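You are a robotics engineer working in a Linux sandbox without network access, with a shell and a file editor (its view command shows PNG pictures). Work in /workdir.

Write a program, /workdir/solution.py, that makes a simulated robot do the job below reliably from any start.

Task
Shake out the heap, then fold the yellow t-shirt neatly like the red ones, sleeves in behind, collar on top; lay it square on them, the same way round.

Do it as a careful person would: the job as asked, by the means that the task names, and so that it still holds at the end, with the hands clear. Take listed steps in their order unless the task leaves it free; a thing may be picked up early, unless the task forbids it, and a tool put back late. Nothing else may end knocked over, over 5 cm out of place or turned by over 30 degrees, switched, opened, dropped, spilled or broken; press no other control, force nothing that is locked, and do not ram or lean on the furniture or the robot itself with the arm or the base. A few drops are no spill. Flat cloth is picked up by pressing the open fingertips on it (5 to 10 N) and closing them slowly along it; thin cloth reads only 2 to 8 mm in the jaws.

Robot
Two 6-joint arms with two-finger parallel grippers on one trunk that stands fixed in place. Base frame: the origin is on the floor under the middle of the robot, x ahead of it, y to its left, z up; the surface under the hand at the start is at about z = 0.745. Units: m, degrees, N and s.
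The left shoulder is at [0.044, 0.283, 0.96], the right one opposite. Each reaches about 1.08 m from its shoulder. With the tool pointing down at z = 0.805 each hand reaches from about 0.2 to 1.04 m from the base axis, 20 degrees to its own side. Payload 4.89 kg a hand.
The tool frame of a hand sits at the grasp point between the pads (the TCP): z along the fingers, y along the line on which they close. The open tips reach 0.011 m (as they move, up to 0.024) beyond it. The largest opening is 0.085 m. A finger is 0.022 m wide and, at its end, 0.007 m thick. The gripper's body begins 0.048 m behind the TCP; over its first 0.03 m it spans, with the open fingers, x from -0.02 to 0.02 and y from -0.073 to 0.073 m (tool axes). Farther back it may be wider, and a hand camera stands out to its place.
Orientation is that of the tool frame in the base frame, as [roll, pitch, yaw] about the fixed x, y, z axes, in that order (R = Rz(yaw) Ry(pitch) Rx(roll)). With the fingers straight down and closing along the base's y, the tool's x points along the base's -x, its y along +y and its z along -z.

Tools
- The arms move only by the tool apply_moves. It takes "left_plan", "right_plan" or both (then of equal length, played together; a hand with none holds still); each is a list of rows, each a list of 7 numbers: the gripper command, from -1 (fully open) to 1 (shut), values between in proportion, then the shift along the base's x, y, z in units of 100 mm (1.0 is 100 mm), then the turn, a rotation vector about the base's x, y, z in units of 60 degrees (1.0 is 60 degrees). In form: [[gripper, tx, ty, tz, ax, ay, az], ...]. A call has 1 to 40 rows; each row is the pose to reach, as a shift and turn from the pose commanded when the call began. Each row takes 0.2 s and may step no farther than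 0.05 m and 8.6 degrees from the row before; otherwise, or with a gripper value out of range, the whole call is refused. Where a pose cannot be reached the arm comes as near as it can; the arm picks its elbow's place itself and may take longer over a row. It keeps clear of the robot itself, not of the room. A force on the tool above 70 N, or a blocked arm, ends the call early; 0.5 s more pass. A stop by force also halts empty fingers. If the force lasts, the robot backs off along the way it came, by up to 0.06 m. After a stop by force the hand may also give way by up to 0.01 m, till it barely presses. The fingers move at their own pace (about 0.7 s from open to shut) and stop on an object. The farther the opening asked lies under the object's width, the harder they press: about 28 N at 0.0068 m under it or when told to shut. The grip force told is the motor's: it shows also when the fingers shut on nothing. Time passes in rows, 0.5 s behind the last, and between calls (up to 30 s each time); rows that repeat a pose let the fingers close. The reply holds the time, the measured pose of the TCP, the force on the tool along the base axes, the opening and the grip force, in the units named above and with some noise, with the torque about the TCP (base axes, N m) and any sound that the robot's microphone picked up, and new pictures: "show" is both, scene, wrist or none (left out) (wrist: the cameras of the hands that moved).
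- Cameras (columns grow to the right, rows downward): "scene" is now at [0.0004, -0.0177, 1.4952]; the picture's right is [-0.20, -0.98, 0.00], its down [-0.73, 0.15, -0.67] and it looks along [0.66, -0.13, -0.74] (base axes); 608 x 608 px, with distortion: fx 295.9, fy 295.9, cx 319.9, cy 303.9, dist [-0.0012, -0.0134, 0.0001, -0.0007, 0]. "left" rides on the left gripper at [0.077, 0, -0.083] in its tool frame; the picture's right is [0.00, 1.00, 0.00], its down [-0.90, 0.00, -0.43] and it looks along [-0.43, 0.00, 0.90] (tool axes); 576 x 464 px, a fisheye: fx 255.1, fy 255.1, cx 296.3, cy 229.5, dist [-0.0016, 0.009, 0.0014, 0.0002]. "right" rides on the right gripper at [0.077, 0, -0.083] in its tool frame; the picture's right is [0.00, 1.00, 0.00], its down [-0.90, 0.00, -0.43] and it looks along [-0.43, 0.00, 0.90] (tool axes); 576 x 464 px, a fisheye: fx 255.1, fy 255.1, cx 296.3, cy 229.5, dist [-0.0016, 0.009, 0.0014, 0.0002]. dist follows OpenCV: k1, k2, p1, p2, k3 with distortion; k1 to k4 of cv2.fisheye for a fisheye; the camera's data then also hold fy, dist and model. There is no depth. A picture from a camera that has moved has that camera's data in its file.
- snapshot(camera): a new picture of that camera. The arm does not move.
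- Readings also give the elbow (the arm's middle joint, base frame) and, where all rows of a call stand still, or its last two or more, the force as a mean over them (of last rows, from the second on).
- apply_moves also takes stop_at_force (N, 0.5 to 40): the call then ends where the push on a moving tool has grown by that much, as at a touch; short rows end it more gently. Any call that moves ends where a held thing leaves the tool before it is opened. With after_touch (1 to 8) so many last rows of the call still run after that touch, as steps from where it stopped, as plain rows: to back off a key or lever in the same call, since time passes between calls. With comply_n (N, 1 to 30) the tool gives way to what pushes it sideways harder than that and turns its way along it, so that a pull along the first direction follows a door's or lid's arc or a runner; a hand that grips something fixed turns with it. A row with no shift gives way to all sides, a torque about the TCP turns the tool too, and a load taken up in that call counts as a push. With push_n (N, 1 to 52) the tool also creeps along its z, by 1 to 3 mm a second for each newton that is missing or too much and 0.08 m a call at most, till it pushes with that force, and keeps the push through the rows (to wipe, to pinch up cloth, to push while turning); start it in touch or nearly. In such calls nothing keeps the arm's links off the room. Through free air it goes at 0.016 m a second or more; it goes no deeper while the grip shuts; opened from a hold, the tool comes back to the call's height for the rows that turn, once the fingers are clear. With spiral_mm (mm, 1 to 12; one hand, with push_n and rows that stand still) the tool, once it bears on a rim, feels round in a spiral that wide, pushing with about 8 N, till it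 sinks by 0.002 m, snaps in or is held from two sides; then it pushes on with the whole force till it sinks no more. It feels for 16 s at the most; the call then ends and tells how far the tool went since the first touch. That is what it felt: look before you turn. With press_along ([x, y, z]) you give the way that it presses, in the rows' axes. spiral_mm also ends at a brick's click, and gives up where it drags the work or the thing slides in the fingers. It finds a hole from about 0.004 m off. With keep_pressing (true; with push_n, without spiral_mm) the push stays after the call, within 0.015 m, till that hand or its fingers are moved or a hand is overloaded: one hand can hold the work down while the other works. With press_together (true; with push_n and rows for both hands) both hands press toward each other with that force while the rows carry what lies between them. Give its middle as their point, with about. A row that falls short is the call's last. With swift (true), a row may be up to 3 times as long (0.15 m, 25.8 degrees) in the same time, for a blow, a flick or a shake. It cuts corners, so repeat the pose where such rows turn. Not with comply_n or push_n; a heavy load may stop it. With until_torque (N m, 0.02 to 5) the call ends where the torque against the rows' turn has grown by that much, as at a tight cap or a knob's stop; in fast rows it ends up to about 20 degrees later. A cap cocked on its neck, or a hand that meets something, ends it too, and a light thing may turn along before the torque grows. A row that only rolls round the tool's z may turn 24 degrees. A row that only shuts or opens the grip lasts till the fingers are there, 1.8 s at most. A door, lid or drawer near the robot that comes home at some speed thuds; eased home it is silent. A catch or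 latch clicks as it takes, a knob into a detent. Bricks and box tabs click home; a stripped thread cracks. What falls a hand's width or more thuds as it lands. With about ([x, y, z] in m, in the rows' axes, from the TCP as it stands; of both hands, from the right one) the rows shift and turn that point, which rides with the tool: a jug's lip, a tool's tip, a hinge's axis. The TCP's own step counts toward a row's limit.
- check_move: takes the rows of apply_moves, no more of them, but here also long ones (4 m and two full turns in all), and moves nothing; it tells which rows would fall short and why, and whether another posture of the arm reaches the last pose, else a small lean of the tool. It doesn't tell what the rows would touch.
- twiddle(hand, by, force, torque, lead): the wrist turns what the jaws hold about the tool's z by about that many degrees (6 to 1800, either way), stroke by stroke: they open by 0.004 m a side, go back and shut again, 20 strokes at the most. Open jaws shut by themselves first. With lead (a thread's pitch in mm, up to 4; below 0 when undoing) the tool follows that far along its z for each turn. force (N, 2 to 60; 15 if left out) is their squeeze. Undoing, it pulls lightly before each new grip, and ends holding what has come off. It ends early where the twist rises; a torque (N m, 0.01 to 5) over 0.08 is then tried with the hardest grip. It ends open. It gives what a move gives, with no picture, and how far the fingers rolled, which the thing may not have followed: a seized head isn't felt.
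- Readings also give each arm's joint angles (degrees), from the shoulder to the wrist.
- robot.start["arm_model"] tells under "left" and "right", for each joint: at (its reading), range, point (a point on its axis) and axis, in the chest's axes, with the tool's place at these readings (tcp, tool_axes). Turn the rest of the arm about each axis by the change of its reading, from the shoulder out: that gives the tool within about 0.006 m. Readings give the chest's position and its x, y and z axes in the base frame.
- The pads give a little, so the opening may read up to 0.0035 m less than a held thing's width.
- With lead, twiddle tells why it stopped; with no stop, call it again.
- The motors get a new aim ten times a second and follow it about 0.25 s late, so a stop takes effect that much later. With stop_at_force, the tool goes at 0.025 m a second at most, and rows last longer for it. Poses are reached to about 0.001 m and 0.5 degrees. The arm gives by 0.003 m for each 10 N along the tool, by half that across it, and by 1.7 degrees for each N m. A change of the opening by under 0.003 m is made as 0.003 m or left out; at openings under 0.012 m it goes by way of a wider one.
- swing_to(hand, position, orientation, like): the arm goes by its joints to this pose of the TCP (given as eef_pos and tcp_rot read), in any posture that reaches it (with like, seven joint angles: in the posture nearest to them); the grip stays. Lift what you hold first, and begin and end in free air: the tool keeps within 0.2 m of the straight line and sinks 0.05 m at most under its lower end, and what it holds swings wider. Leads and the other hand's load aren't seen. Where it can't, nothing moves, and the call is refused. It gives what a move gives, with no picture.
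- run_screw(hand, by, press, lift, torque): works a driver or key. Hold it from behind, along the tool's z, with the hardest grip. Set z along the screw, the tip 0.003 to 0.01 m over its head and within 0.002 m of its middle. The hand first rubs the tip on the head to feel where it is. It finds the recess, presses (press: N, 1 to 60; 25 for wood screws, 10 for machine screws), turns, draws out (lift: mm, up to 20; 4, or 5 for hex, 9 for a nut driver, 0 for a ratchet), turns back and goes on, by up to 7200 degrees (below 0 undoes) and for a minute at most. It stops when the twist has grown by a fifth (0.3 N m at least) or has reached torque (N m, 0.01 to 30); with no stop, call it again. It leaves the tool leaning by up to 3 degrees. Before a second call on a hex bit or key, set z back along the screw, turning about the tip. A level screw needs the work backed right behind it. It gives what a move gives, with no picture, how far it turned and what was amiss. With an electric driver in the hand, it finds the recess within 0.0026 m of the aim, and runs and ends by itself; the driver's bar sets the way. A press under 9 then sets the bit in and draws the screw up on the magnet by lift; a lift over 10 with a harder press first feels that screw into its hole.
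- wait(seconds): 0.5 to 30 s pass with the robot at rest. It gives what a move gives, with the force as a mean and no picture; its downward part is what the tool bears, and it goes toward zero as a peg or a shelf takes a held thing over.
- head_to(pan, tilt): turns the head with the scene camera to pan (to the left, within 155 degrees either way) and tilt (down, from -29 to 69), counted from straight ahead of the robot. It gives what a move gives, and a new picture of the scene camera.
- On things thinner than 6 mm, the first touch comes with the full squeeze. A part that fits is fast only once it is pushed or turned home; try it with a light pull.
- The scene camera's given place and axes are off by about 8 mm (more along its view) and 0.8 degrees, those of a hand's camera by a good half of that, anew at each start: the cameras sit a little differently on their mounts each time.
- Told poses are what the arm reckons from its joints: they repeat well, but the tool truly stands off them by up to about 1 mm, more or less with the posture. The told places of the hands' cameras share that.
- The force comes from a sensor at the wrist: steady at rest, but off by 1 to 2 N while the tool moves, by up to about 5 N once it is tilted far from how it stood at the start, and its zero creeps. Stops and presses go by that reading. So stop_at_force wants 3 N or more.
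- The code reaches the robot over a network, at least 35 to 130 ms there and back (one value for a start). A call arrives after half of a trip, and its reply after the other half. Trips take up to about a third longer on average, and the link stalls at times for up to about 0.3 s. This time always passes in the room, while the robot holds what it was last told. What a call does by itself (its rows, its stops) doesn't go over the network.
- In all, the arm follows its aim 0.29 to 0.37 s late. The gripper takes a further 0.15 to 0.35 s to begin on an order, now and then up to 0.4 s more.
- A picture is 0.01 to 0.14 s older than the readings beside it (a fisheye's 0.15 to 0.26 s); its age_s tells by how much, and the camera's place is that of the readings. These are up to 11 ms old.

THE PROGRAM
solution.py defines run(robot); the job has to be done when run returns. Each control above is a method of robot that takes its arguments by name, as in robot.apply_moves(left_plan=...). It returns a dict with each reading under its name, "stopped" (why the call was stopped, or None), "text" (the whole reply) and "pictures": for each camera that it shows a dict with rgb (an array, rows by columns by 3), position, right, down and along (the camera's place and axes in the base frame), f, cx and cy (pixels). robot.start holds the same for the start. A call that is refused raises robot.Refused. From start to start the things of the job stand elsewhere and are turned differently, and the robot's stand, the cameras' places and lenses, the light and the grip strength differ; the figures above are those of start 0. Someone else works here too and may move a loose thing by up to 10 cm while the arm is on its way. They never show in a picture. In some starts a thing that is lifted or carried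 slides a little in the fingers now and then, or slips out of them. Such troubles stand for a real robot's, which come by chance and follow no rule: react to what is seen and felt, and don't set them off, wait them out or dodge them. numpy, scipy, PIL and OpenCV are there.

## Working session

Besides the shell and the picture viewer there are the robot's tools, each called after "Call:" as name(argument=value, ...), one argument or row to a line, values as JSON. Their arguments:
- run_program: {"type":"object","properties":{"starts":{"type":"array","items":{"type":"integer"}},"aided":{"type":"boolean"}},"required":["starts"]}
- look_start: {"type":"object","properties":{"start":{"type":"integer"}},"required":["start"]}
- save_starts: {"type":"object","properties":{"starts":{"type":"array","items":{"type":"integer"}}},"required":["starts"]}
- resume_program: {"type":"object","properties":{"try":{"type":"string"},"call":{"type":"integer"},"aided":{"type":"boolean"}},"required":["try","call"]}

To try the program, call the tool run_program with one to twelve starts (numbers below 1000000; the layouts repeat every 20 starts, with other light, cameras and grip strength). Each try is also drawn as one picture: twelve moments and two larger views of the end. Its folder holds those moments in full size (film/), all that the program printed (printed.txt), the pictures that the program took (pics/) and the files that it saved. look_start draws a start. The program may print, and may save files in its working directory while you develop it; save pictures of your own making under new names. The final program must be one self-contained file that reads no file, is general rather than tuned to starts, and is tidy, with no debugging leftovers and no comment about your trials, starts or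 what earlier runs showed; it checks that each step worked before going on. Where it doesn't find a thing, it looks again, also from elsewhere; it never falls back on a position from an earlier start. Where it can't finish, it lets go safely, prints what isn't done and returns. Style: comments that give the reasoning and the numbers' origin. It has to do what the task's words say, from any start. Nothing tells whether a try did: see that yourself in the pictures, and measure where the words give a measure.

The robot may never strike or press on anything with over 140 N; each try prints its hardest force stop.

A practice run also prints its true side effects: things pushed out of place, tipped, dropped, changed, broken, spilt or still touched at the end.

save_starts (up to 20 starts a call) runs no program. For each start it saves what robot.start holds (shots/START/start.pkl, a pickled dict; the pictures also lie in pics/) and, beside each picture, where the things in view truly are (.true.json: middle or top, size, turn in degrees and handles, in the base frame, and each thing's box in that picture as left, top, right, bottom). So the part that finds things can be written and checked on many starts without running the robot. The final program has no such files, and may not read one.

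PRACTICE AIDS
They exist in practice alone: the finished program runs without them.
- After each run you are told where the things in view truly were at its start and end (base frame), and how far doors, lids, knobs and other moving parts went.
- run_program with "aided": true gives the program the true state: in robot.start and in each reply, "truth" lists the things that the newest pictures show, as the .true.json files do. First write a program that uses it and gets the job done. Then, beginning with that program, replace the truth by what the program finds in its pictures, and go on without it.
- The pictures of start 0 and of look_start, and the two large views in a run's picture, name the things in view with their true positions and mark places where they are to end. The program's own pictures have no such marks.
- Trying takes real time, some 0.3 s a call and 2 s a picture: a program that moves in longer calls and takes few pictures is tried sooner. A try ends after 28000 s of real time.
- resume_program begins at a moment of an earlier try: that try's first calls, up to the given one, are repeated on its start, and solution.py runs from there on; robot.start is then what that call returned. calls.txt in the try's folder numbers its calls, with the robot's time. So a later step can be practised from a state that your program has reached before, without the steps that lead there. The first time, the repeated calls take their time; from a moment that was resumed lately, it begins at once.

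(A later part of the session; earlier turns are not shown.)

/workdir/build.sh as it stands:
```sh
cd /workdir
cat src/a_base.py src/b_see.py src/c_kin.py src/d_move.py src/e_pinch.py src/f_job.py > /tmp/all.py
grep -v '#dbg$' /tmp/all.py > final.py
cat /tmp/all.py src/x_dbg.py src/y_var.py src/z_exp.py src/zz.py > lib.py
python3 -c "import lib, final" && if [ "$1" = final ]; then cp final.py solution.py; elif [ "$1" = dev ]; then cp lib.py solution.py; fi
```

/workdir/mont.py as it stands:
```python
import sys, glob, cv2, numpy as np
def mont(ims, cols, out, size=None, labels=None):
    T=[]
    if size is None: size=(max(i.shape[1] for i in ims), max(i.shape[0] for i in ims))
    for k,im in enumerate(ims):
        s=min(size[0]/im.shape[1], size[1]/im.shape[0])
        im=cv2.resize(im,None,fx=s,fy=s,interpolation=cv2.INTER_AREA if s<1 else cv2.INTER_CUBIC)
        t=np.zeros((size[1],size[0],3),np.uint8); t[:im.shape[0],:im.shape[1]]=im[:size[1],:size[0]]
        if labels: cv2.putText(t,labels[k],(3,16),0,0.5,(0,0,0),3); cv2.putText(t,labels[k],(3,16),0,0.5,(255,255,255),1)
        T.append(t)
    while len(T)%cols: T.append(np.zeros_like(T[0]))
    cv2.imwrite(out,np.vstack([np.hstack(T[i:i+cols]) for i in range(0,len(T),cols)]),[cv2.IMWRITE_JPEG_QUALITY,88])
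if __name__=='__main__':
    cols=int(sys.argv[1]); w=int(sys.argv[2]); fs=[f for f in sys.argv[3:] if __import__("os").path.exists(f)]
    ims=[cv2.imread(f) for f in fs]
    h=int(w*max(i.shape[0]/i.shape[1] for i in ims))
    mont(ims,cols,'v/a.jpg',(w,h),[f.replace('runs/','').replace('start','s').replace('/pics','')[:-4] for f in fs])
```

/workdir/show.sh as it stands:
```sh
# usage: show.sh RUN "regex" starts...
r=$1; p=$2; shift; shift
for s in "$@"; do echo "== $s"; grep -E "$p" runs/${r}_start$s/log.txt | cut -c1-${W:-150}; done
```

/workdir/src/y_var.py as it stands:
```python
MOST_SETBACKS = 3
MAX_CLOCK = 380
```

View /workdir/v/a.jpg

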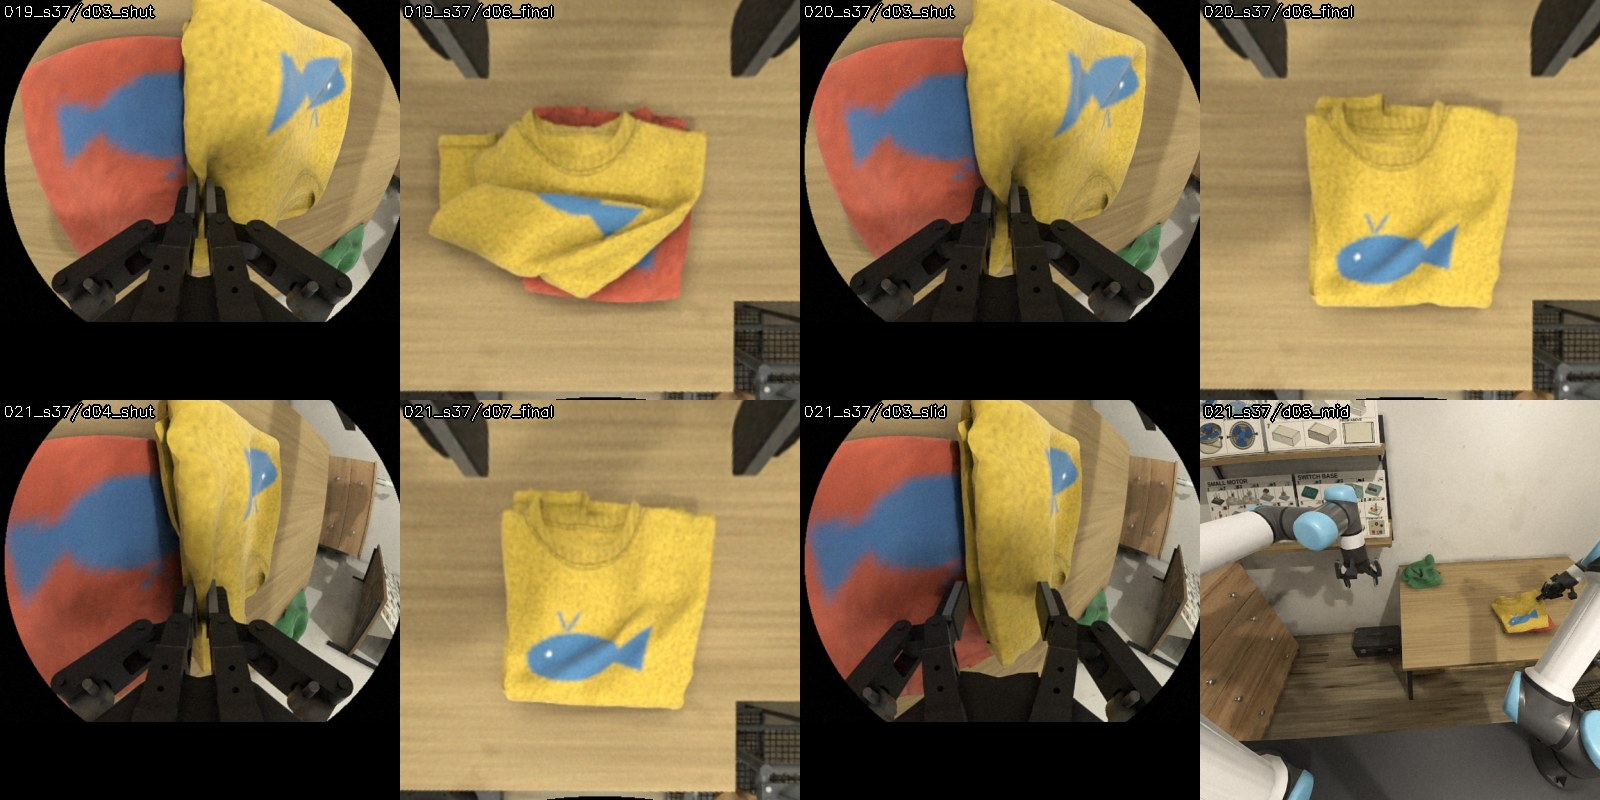

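```bash
cd /workdir; for r in 019 020 021; do grep -E "mv" runs/${r}_start37/log.txt | sed -n 4,9p | cut -c1-120; echo; done
cat > src/zz.py <<'E'
B = dict(lean=25, outer=0.01, slide=0.01, press=4, low=0.022, lift=0.03)
EXPS = {22: dict(B, aside=0, y=-0.015), 23: dict(B, sweep=0.001, rel=0.045), 24: dict(B, opening=0.07, lean=18, rel=0.04, aside=0)}
E
sh build.sh dev
```

```text
   mv4 t=225.7 r=22 2 ('r', [0.6301, -0.5925, 0.8145], [0, 12], [-1.2, -0.6, 4.1], 0.0351)   RED [0.639, -0.628]
   mv5 t=227.2 r=34 1 ('r', [0.6304, -0.5928, 0.8158], [0, 12], [0.3, 0.8, 6.0], 0.0035)   RED [0.639, -0.628]
   mv6 t=229.8 r=51 9 ('r', [0.6417, -0.6769, 0.872], [0, 12], [-0.6, -0.3, -0.7], 0.0035)   RED [0.639, -0.628]
   mv7 t=231.8 r=67 6 ('r', [0.6498, -0.7327, 0.8274], [0, 12], [-0.4, 0.4, 0.0], 0.0035)   RED [0.639, -0.628]
   mv8 t=233.1 r=75 1 ('r', [0.6498, -0.7327, 0.8274], [0, 12], [-0.3, -0.4, 0.0], 0.0224)   RED [0.639, -0.628]
   mv9 t=234.0 r=80 1 ('r', [0.6466, -0.766, 0.8351], [0, 8], [-0.3, -0.2, -0.7], 0.0224)   RED [0.639, -0.628]

   mv4 t=225.8 r=21 2 ('r', [0.6283, -0.5846, 0.8142], [0, 12], [-0.6, -0.5, 0.4], 0.05)   RED [0.639, -0.628]
   mv5 t=226.7 r=27 1 ('r', [0.6283, -0.5847, 0.8121], [0, 12], [-1.1, -0.3, 1.4], 0.05)   RED [0.639, -0.628]
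   mv6 t=227.6 r=37 1 ('r', [0.6286, -0.5851, 0.8103], [0, 12], [-1.2, -0.7, 1.9], 0.05)   RED [0.639, -0.628]
   mv7 t=228.5 r=45 1 ('r', [0.6285, -0.5851, 0.8095], [0, 12], [-1.6, -0.5, 5.1], 0.0505)   RED [0.639, -0.628]
   mv8 t=234.2 r=100 1 ('r', [0.6299, -0.5829, 0.8157], [0, 12], [0.7, 6.9, 19.3], 0.0081)   RED [0.639, -0.629]
   mv9 t=236.6 r=118 8 ('r', [0.6405, -0.668, 0.8309], [0, 12], [-0.6, 1.0, -0.7], 0.0067)   RED [0.64, -0.634]

   mv4 t=226.2 r=14 2 ('r', [0.6314, -0.6118, 0.8221], [0, 40], [-1.2, -0.5, -1.0], 0.05)   RED [0.639, -0.628]
   mv5 t=227.1 r=15 1 ('r', [0.6313, -0.6121, 0.821], [0, 40], [-1.0, -0.4, -0.7], 0.05)   RED [0.639, -0.628]
   mv6 t=228.0 r=19 1 ('r', [0.6312, -0.6122, 0.8198], [0, 40], [-1.1, -0.2, 0.4], 0.05)   RED [0.639, -0.628]
   mv7 t=229.5 r=27 4 ('r', [0.631, -0.5871, 0.82], [0, 40], [-1.1, -1.4, 0.4], 0.05)   RED [0.639, -0.624]
   mv8 t=231.2 r=38 1 ('r', [0.6311, -0.5865, 0.8195], [0, 40], [-0.5, 0.8, -0.6], 0.0059)   RED [0.639, -0.624]
   mv9 t=233.6 r=52 8 ('r', [0.6432, -0.6694, 0.8686], [0, 35], [-0.4, 0.5, -1.7], 0.0057)   RED [0.639, -0.624]
```

Call:
resume_program(
  try="017_start37",
  call=76,
  aided=true,
)

```text
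start 37: the program ran to its end; ended at 244 s after 17 calls; force stops 0; side effects: none; picture: runs/022_start37/film.png
truly, at the start (base frame, m): yellow t-shirt middle [0.747, -0.134, 0.777], its own corners (two of the hem, then the upper outer ends) [[0.738, -0.074, 0.746], [0.774, -0.133, 0.746], [0.717, -0.237, 0.748], [0.706, -0.155, 0.746]], the middle of its top edge [0.712, -0.142, 0.804], 18% lying open; switch base leaflet middle [1.029, 0.262, 1.213], turned -90.0 degrees
truly, at the end (base frame, m): yellow t-shirt middle [0.615, -0.632, 0.798], its own corners (two of the hem, then the upper outer ends) [[0.737, -0.587, 0.802], [0.702, -0.674, 0.809], [0.669, -0.709, 0.8], [0.627, -0.599, 0.794]], the middle of its top edge [0.713, -0.593, 0.803], 28% lying open; folded red t-shirt middle [0.641, -0.635, 0.776], turned -90.0 degrees; folded red t-shirt middle [0.648, -0.627, 0.755], turned -94.0 degrees
```

Call:
resume_program(
  try="017_start37",
  call=76,
  aided=true,
)

```text
start 37: the program ran to its end; ended at 242 s after 16 calls; force stops 0; side effects: none; picture: runs/023_start37/film.png
truly, at the start (base frame, m): yellow t-shirt middle [0.747, -0.134, 0.777], its own corners (two of the hem, then the upper outer ends) [[0.738, -0.074, 0.746], [0.774, -0.133, 0.746], [0.717, -0.237, 0.748], [0.706, -0.155, 0.746]], the middle of its top edge [0.712, -0.142, 0.804], 18% lying open; switch base leaflet middle [1.029, 0.262, 1.213], turned -90.0 degrees
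truly, at the end (base frame, m): yellow t-shirt middle [0.629, -0.632, 0.799], its own corners (two of the hem, then the upper outer ends) [[0.756, -0.612, 0.801], [0.711, -0.684, 0.808], [0.672, -0.711, 0.796], [0.646, -0.603, 0.794]], the middle of its top edge [0.735, -0.606, 0.802], 28% lying open; folded red t-shirt middle [0.639, -0.628, 0.776], turned -92.0 degrees; folded red t-shirt middle [0.648, -0.626, 0.755], turned -94.0 degrees
```

Call:
resume_program(
  try="017_start37",
  call=76,
  aided=true,
)

```text
start 37: the program ran to its end; ended at 246 s after 17 calls; force stops 0; side effects: none; picture: runs/024_start37/film.png
truly, at the start (base frame, m): yellow t-shirt middle [0.747, -0.134, 0.777], its own corners (two of the hem, then the upper outer ends) [[0.738, -0.074, 0.746], [0.774, -0.133, 0.746], [0.717, -0.237, 0.748], [0.706, -0.155, 0.746]], the middle of its top edge [0.712, -0.142, 0.804], 18% lying open; switch base leaflet middle [1.029, 0.262, 1.213], turned -90.0 degrees
truly, at the end (base frame, m): yellow t-shirt middle [0.623, -0.641, 0.799], its own corners (two of the hem, then the upper outer ends) [[0.751, -0.612, 0.802], [0.706, -0.689, 0.809], [0.67, -0.72, 0.801], [0.639, -0.611, 0.794]], the middle of its top edge [0.725, -0.613, 0.803], 27% lying open; folded red t-shirt middle [0.639, -0.63, 0.776], turned -91.0 degrees; folded red t-shirt middle [0.648, -0.626, 0.755], turned -94.0 degrees
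```

```bash
cd /workdir; cat > ex.sh <<'E'
for r in "$@"; do f=$(ls runs/${r}_start*/log.txt); grep -E "EXP|packet|off|SETB|landing" $f | cut -c1-170; grep TRUTH $f | tail -1 | cut -c1-32;  tail -2 $f | grep -o "RED.*" | tail -1; done
E
sh ex.sh 022 023 024; python3 mont.py 3 450 runs/0{22,23,24}_start37/d*_shut.png runs/0{22,23,24}_start37/d*_final.png
```

```text
EXP 22 {'lean': 25, 'outer': 0.01, 'slide': 0.01, 'press': 4, 'low': 0.022, 'lift': 0.03, 'aside': 0, 'y': -0.015}
packet [0.608, -0.507] 2.674 [0.18, 0.221] out 0.004 fill 0.972 print [0.02, -0.061]
  off [0.123, -0.032]
packet [0.624, -0.634] 12.216 [0.224, 0.233] out 0.005 fill 0.933 print [0.023, -0.066]
  off [0.001, -0.012]
TRUTH final open 0.28 top 0.824 
RED [0.641, -0.635]
EXP 23 {'lean': 25, 'outer': 0.01, 'slide': 0.01, 'press': 4, 'low': 0.022, 'lift': 0.03, 'sweep': 0.001, 'rel': 0.045}
packet [0.608, -0.507] 2.674 [0.18, 0.221] out 0.004 fill 0.972 print [0.02, -0.061]
  off [0.123, -0.032]
packet [0.635, -0.634] 3.159 [0.222, 0.238] out 0.006 fill 0.94 print [0.023, -0.065]
  off [-0.003, 0.001]
TRUTH final open 0.28 top 0.824 
RED [0.639, -0.628]
EXP 24 {'lean': 18, 'outer': 0.01, 'slide': 0.01, 'press': 4, 'low': 0.022, 'lift': 0.03, 'opening': 0.07, 'rel': 0.04, 'aside': 0}
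packet [0.608, -0.507] 4.113 [0.18, 0.22] out 0.003 fill 0.971 print [0.02, -0.061]
  off [0.122, -0.035]
packet [0.625, -0.635] -1.213 [0.218, 0.231] out 0.008 fill 0.947 print [0.011, -0.062]
  off [-0.005, -0.007]
TRUTH final open 0.27 top 0.824 
RED [0.639, -0.63]
```

View /workdir/v/a.jpg

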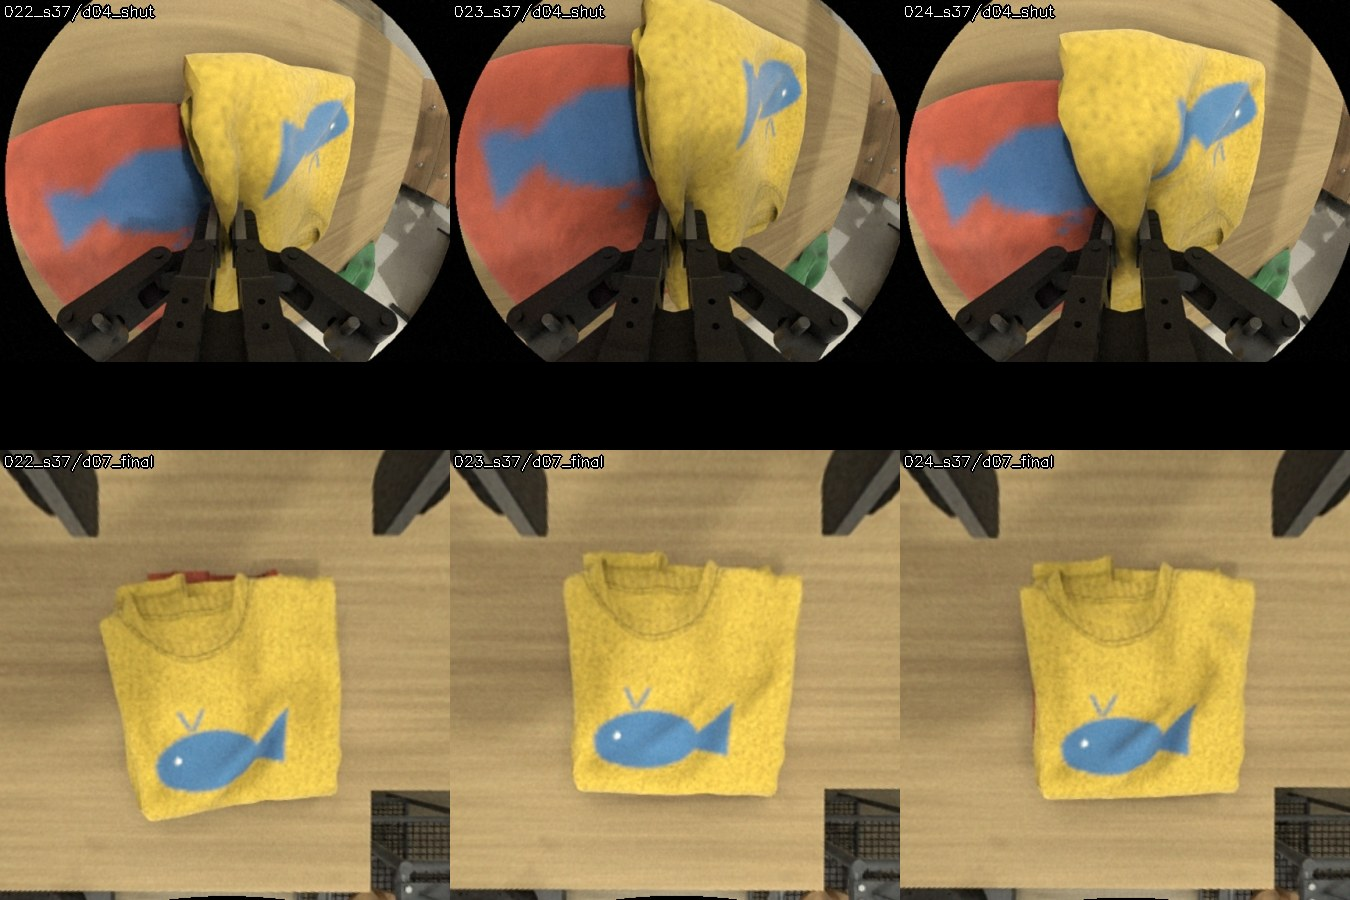

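```bash
cd /workdir; ls runs/017_start36 | tr '\n' ' '; python3 mont.py 5 380 runs/017_start21/d*_carry.png $(ls runs/017_start36/d*_{lay_flat,fold_right_side,fold_left_side,fold_in_half}.png | sort | head -10) $(ls runs/017_start29/d*_{shake_out,lay_flat}.png | sort | head -4); sh show.sh 017 "choice|SETB|STEP|side|lay " 36 29 | head -60; sed -n '/STEP carry/,+2p' runs/017_start21/log.txt | cut -c1-200
```

```text
calls.txt d01_pile.png d02_pile.png d03_shake_out.png d04_aim.png d05_left.png d06_aim.png d07_left.png d08_shake_out.png d09_lay_flat.png d10_aim.png d11_aim.png d12_lay_flat.png d13_fold_right_side.png d14_aim.png d15_fold_right_side.png d16_aim.png d17_fold_right_side.png d18_fold_left_side.png d19_aim.png d20_aim.png d21_fold_left_side.png d22_fold_in_half.png d23_shake_out.png d24_aim.png d25_left.png d26_aim.png d27_left.png d28_aim.png d29_shake_out.png d30_lay_flat.png d31_aimfail.png d32_lay_flat.png d33_final.png film film.png log.txt pics printed.txt solution.py == 36
STEP survey 0.0
STEP shake_out 15.6
  choice 0.045 0.0 ['right'] {}
  choice 0.008 0.005 ['left'] {}
STEP lay_flat 79.4
  choice 0.389 0.192 ['left', 'right'] {}
  lay 0.524 0.49
STEP fold_right_side 113.8
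TRUTH fold_right_side open 0.91 top 0.776 [[0.784, 0.213, 0.749], [1.007, -0.048, 0.747], [0.739, -0.258, 0.746], [0.527, -0.021, 0.746]] [0.543, -0.2
  side 1 0.38 0.205
  side 1 0.019 0.173
  choice 11.422 8.738 ['left', 'right'] {'lspan': (8.7, 1)}
  choice 0.002 0.0 ['right'] {}
TRUTH fold_right_side open 0.76 top 0.781 [[0.784, 0.211, 0.751], [0.983, -0.033, 0.764], [0.667, -0.21, 0.768], [0.527, -0.021, 0.746]] [0.548, -0.23
  side 1 0.38 0.108
  side 1 0.021 0.159
  choice 0.153 0.002 ['right'] {}
TRUTH fold_right_side open 0.72 top 0.78 [[0.795, 0.206, 0.753], [0.94, 0.029, 0.764], [0.672, -0.21, 0.768], [0.532, -0.019, 0.746]] [0.548, -0.228, 
  side 1 0.38 0.11
  side 1 0.027 0.104
STEP fold_left_side 150.7
TRUTH fold_left_side open 0.72 top 0.78 [[0.795, 0.206, 0.753], [0.94, 0.029, 0.764], [0.672, -0.21, 0.768], [0.532, -0.019, 0.746]] [0.548, -0.228, 0
  side -1 0.38 0.223
  side -1 0.017 0.173
  choice 0.42 0.21 ['left', 'right'] {}
TRUTH fold_left_side open 0.52 top 0.782 [[0.883, 0.104, 0.765], [0.949, 0.023, 0.764], [0.687, -0.219, 0.768], [0.625, -0.147, 0.757]] [0.567, -0.246
  side -1 0.38 0.068
  side -1 0.023 0.095
STEP fold_in_half 175.2
SETBACK fold_in_half Spoilt('the sides are not folded in straight')
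STEP shake_out 178.2
  choice 0.018 0.0 ['right'] {}
  choice 0.206 0.085 ['left'] {}
  choice 0.014 0.0 ['left'] {}
STEP lay_flat 261.1
  choice 0.662 0.295 ['left', 'right'] {}
  lay 0.522 0.49
SETBACK lay_flat Setback('the cloth is not where it was')
STEP lay_flat 268.4
SETBACK lay_flat Spoilt('the hem does not show')
== 29
STEP survey 0.0
STEP shake_out 14.3
  choice 0.036 0.0 ['right'] {}
  choice 0.637 0.073 ['left'] {}
STEP lay_flat 81.3
  choice 4.535 2.997 ['left', 'right'] {'lspan': (2.8, 8), 'lroll': (0.4, 0)}
  choice 4.314 2.937 ['left', 'right'] {'lspan': (2.6, 1), 'lroll': (0.4, 0)}
  choice 4.201 2.937 ['left', 'right'] {'lspan': (2.6, 1), 'lroll': (0.4, 0)}
  choice 4.134 2.937 ['left', 'right'] {'lspan': (2.6, 1), 'lroll': (0.4, 0)}
  lay 0.522 0.445
SETBACK lay_flat Setback('the cloth lies out of reach')
STEP lay_flat 85.9
  choice 4.568 3.014 ['left', 'right'] {'lspan': (2.8, 8), 'lroll': (0.4, 0)}
  choice 4.407 3.014 ['left', 'right'] {'lspan': (2.7, 1), 'lroll': (0.4, 0)}
  choice 4.294 3.014 ['left', 'right'] {'lspan': (2.7, 1), 'lroll': (0.4, 0)}
  choice 4.226 3.014 ['left', 'right'] {'lspan': (2.7, 1), 'lroll': (0.4, 0)}
  lay 0.518 0.443
SETBACK lay_flat Setback('the cloth lies out of reach')
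STEP carry 181.0
   mv66 t=185.9 r=1006 20 ('l', [0.5919, 0.3482, 1.0933], [0, 0], [0.0, 0.4, 0.4], 0.0851) ('r', [0.8595, 0.0122, 1.1411], [22, 12], [0.2, 1.3, -0.2], 0.0851)  
TRUTH carry open 0.28 top 0.78 [[0.941, 0.073, 0.763], [0.93, -0.016, 0.756], [0.852, 0.003, 0.75], [0.762, 0.088, 0.754]] [0.928, 0.046, 0.751] box [[0.704, 0.109, 0.757], [0.723, -0.094, 0.77], [0.9
```

View /workdir/v/a.jpg

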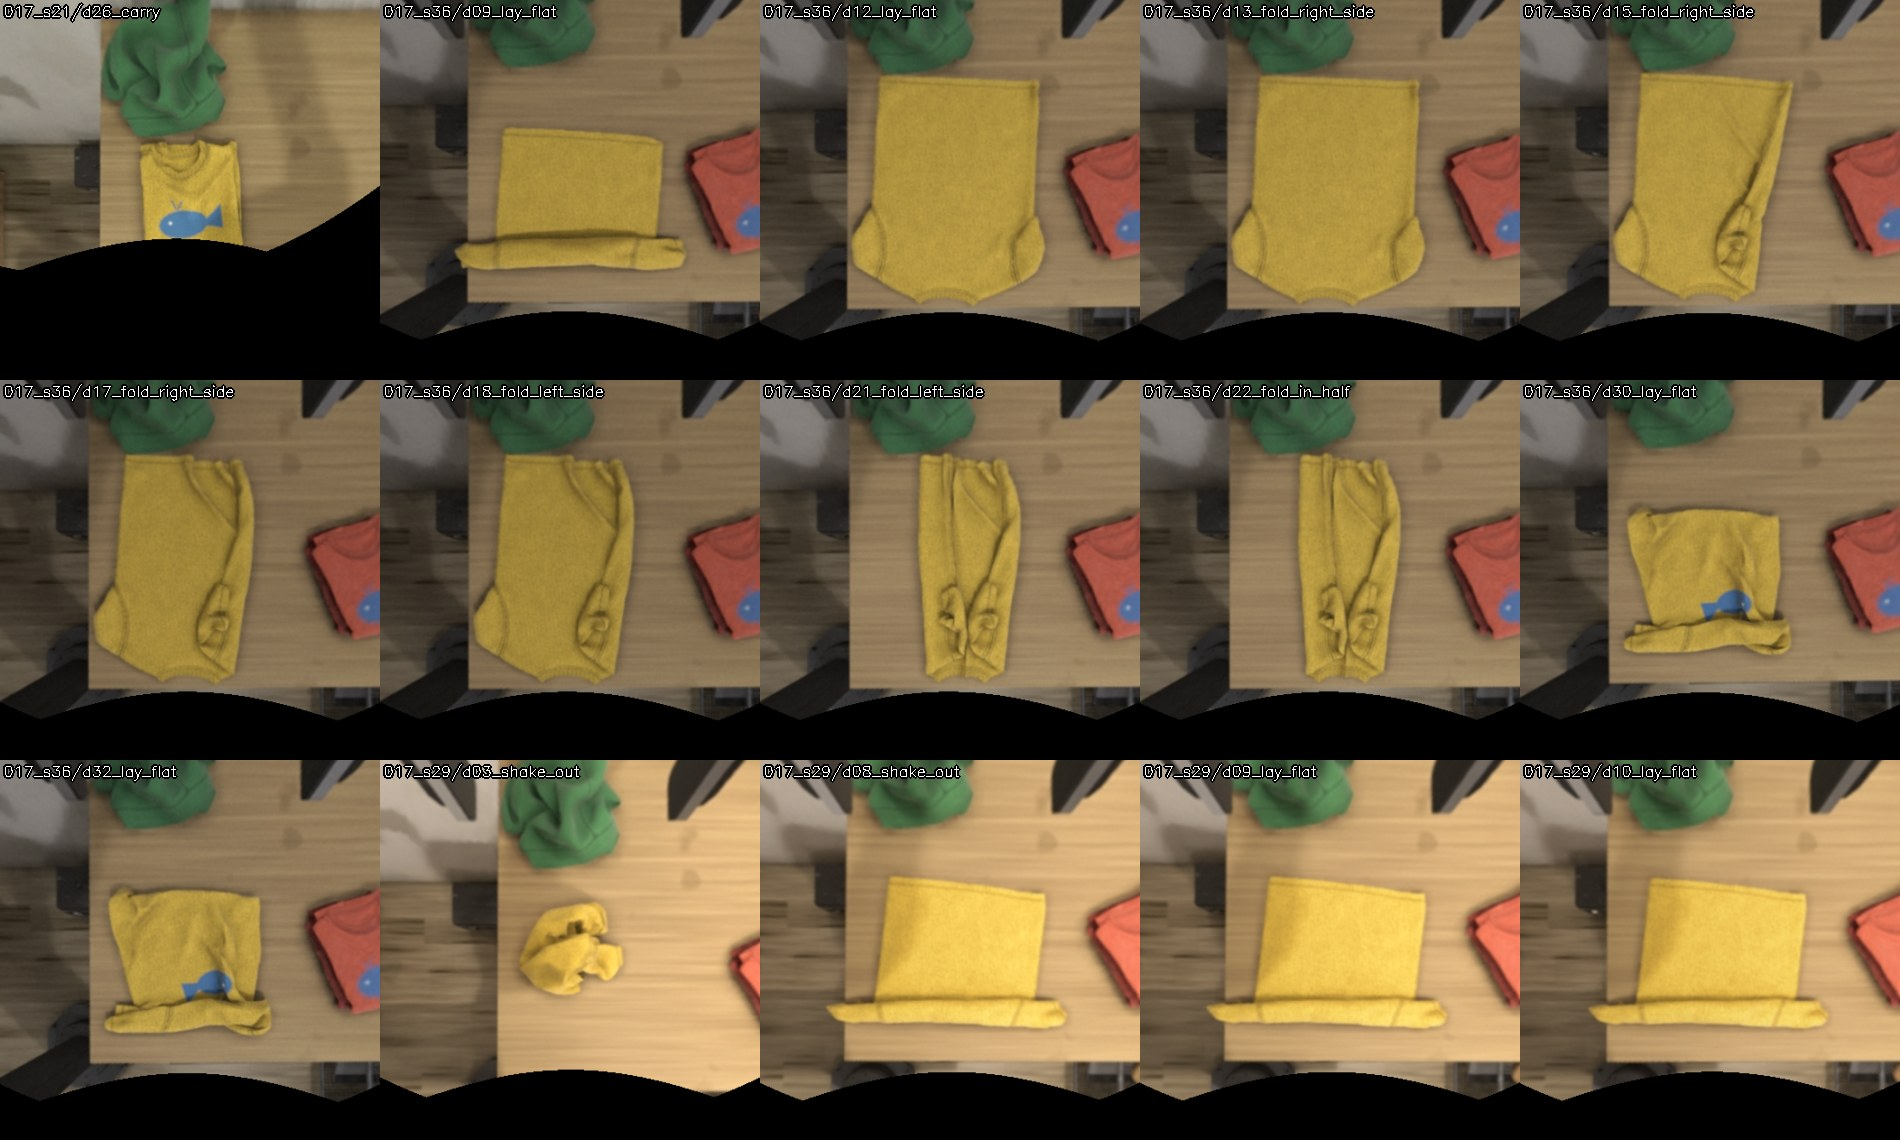

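```bash
cd /workdir; grep -v TRUTH runs/017_start27/log.txt | grep -B9 "SETBACK shake_out" | cut -c1-260; python3 mont.py 5 380 runs/017_start27/d4[0-8]*.png runs/017_start36/d31*.png runs/017_start26/d3[4-8]*.png
```

```text
  choice 0.047 0.0 ['right'] {}
   mv150 t=358.2 r=1815 12 ('r', [0.4346, 0.156, 0.8457], [0, 0], [-0.2, 0.4, -0.3], 0.0503)  
  aim [0.006, 0.018]
   mv151 t=359.3 r=1816 2 ('r', [0.4404, 0.1735, 0.8005], [0, 0], [0.0, 0.4, -0.5], 0.0503)  
   mv152 t=361.2 r=1817 2 ('r', [0.4404, 0.174, 0.7706], [0, 0], [-0.6, 0.8, -0.3], 0.0503)  
   mv153 t=362.1 r=1818 1 ('r', [0.4406, 0.1742, 0.7682], [0, 0], [-0.4, 0.6, -0.7], 0.0503)  
   mv154 t=363.0 r=1818 1 ('r', [0.4406, 0.174, 0.766], [0, 0], [-0.2, -0.3, 1.1], 0.0503)  
   mv155 t=363.9 r=1819 1 ('r', [0.4407, 0.1741, 0.7659], [0, 0], [-1.1, -0.7, 4.3], 0.0503)  
   mv156 t=365.3 r=1822 1 ('r', [0.4408, 0.1746, 0.7692], [0, 0], [-0.8, -0.4, 0.8], 0.0) stopped in row 1 (right hand): the force on the tool passed its limit at 70 N (the readings are from after the stop); the commanded pose is now the measured one 
SETBACK shake_out Setback('stopped in row 1 (right hand): the force on the tool passed its limit at 70 N (the readings are from after the stop); the commanded pose is now the measured one')
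```

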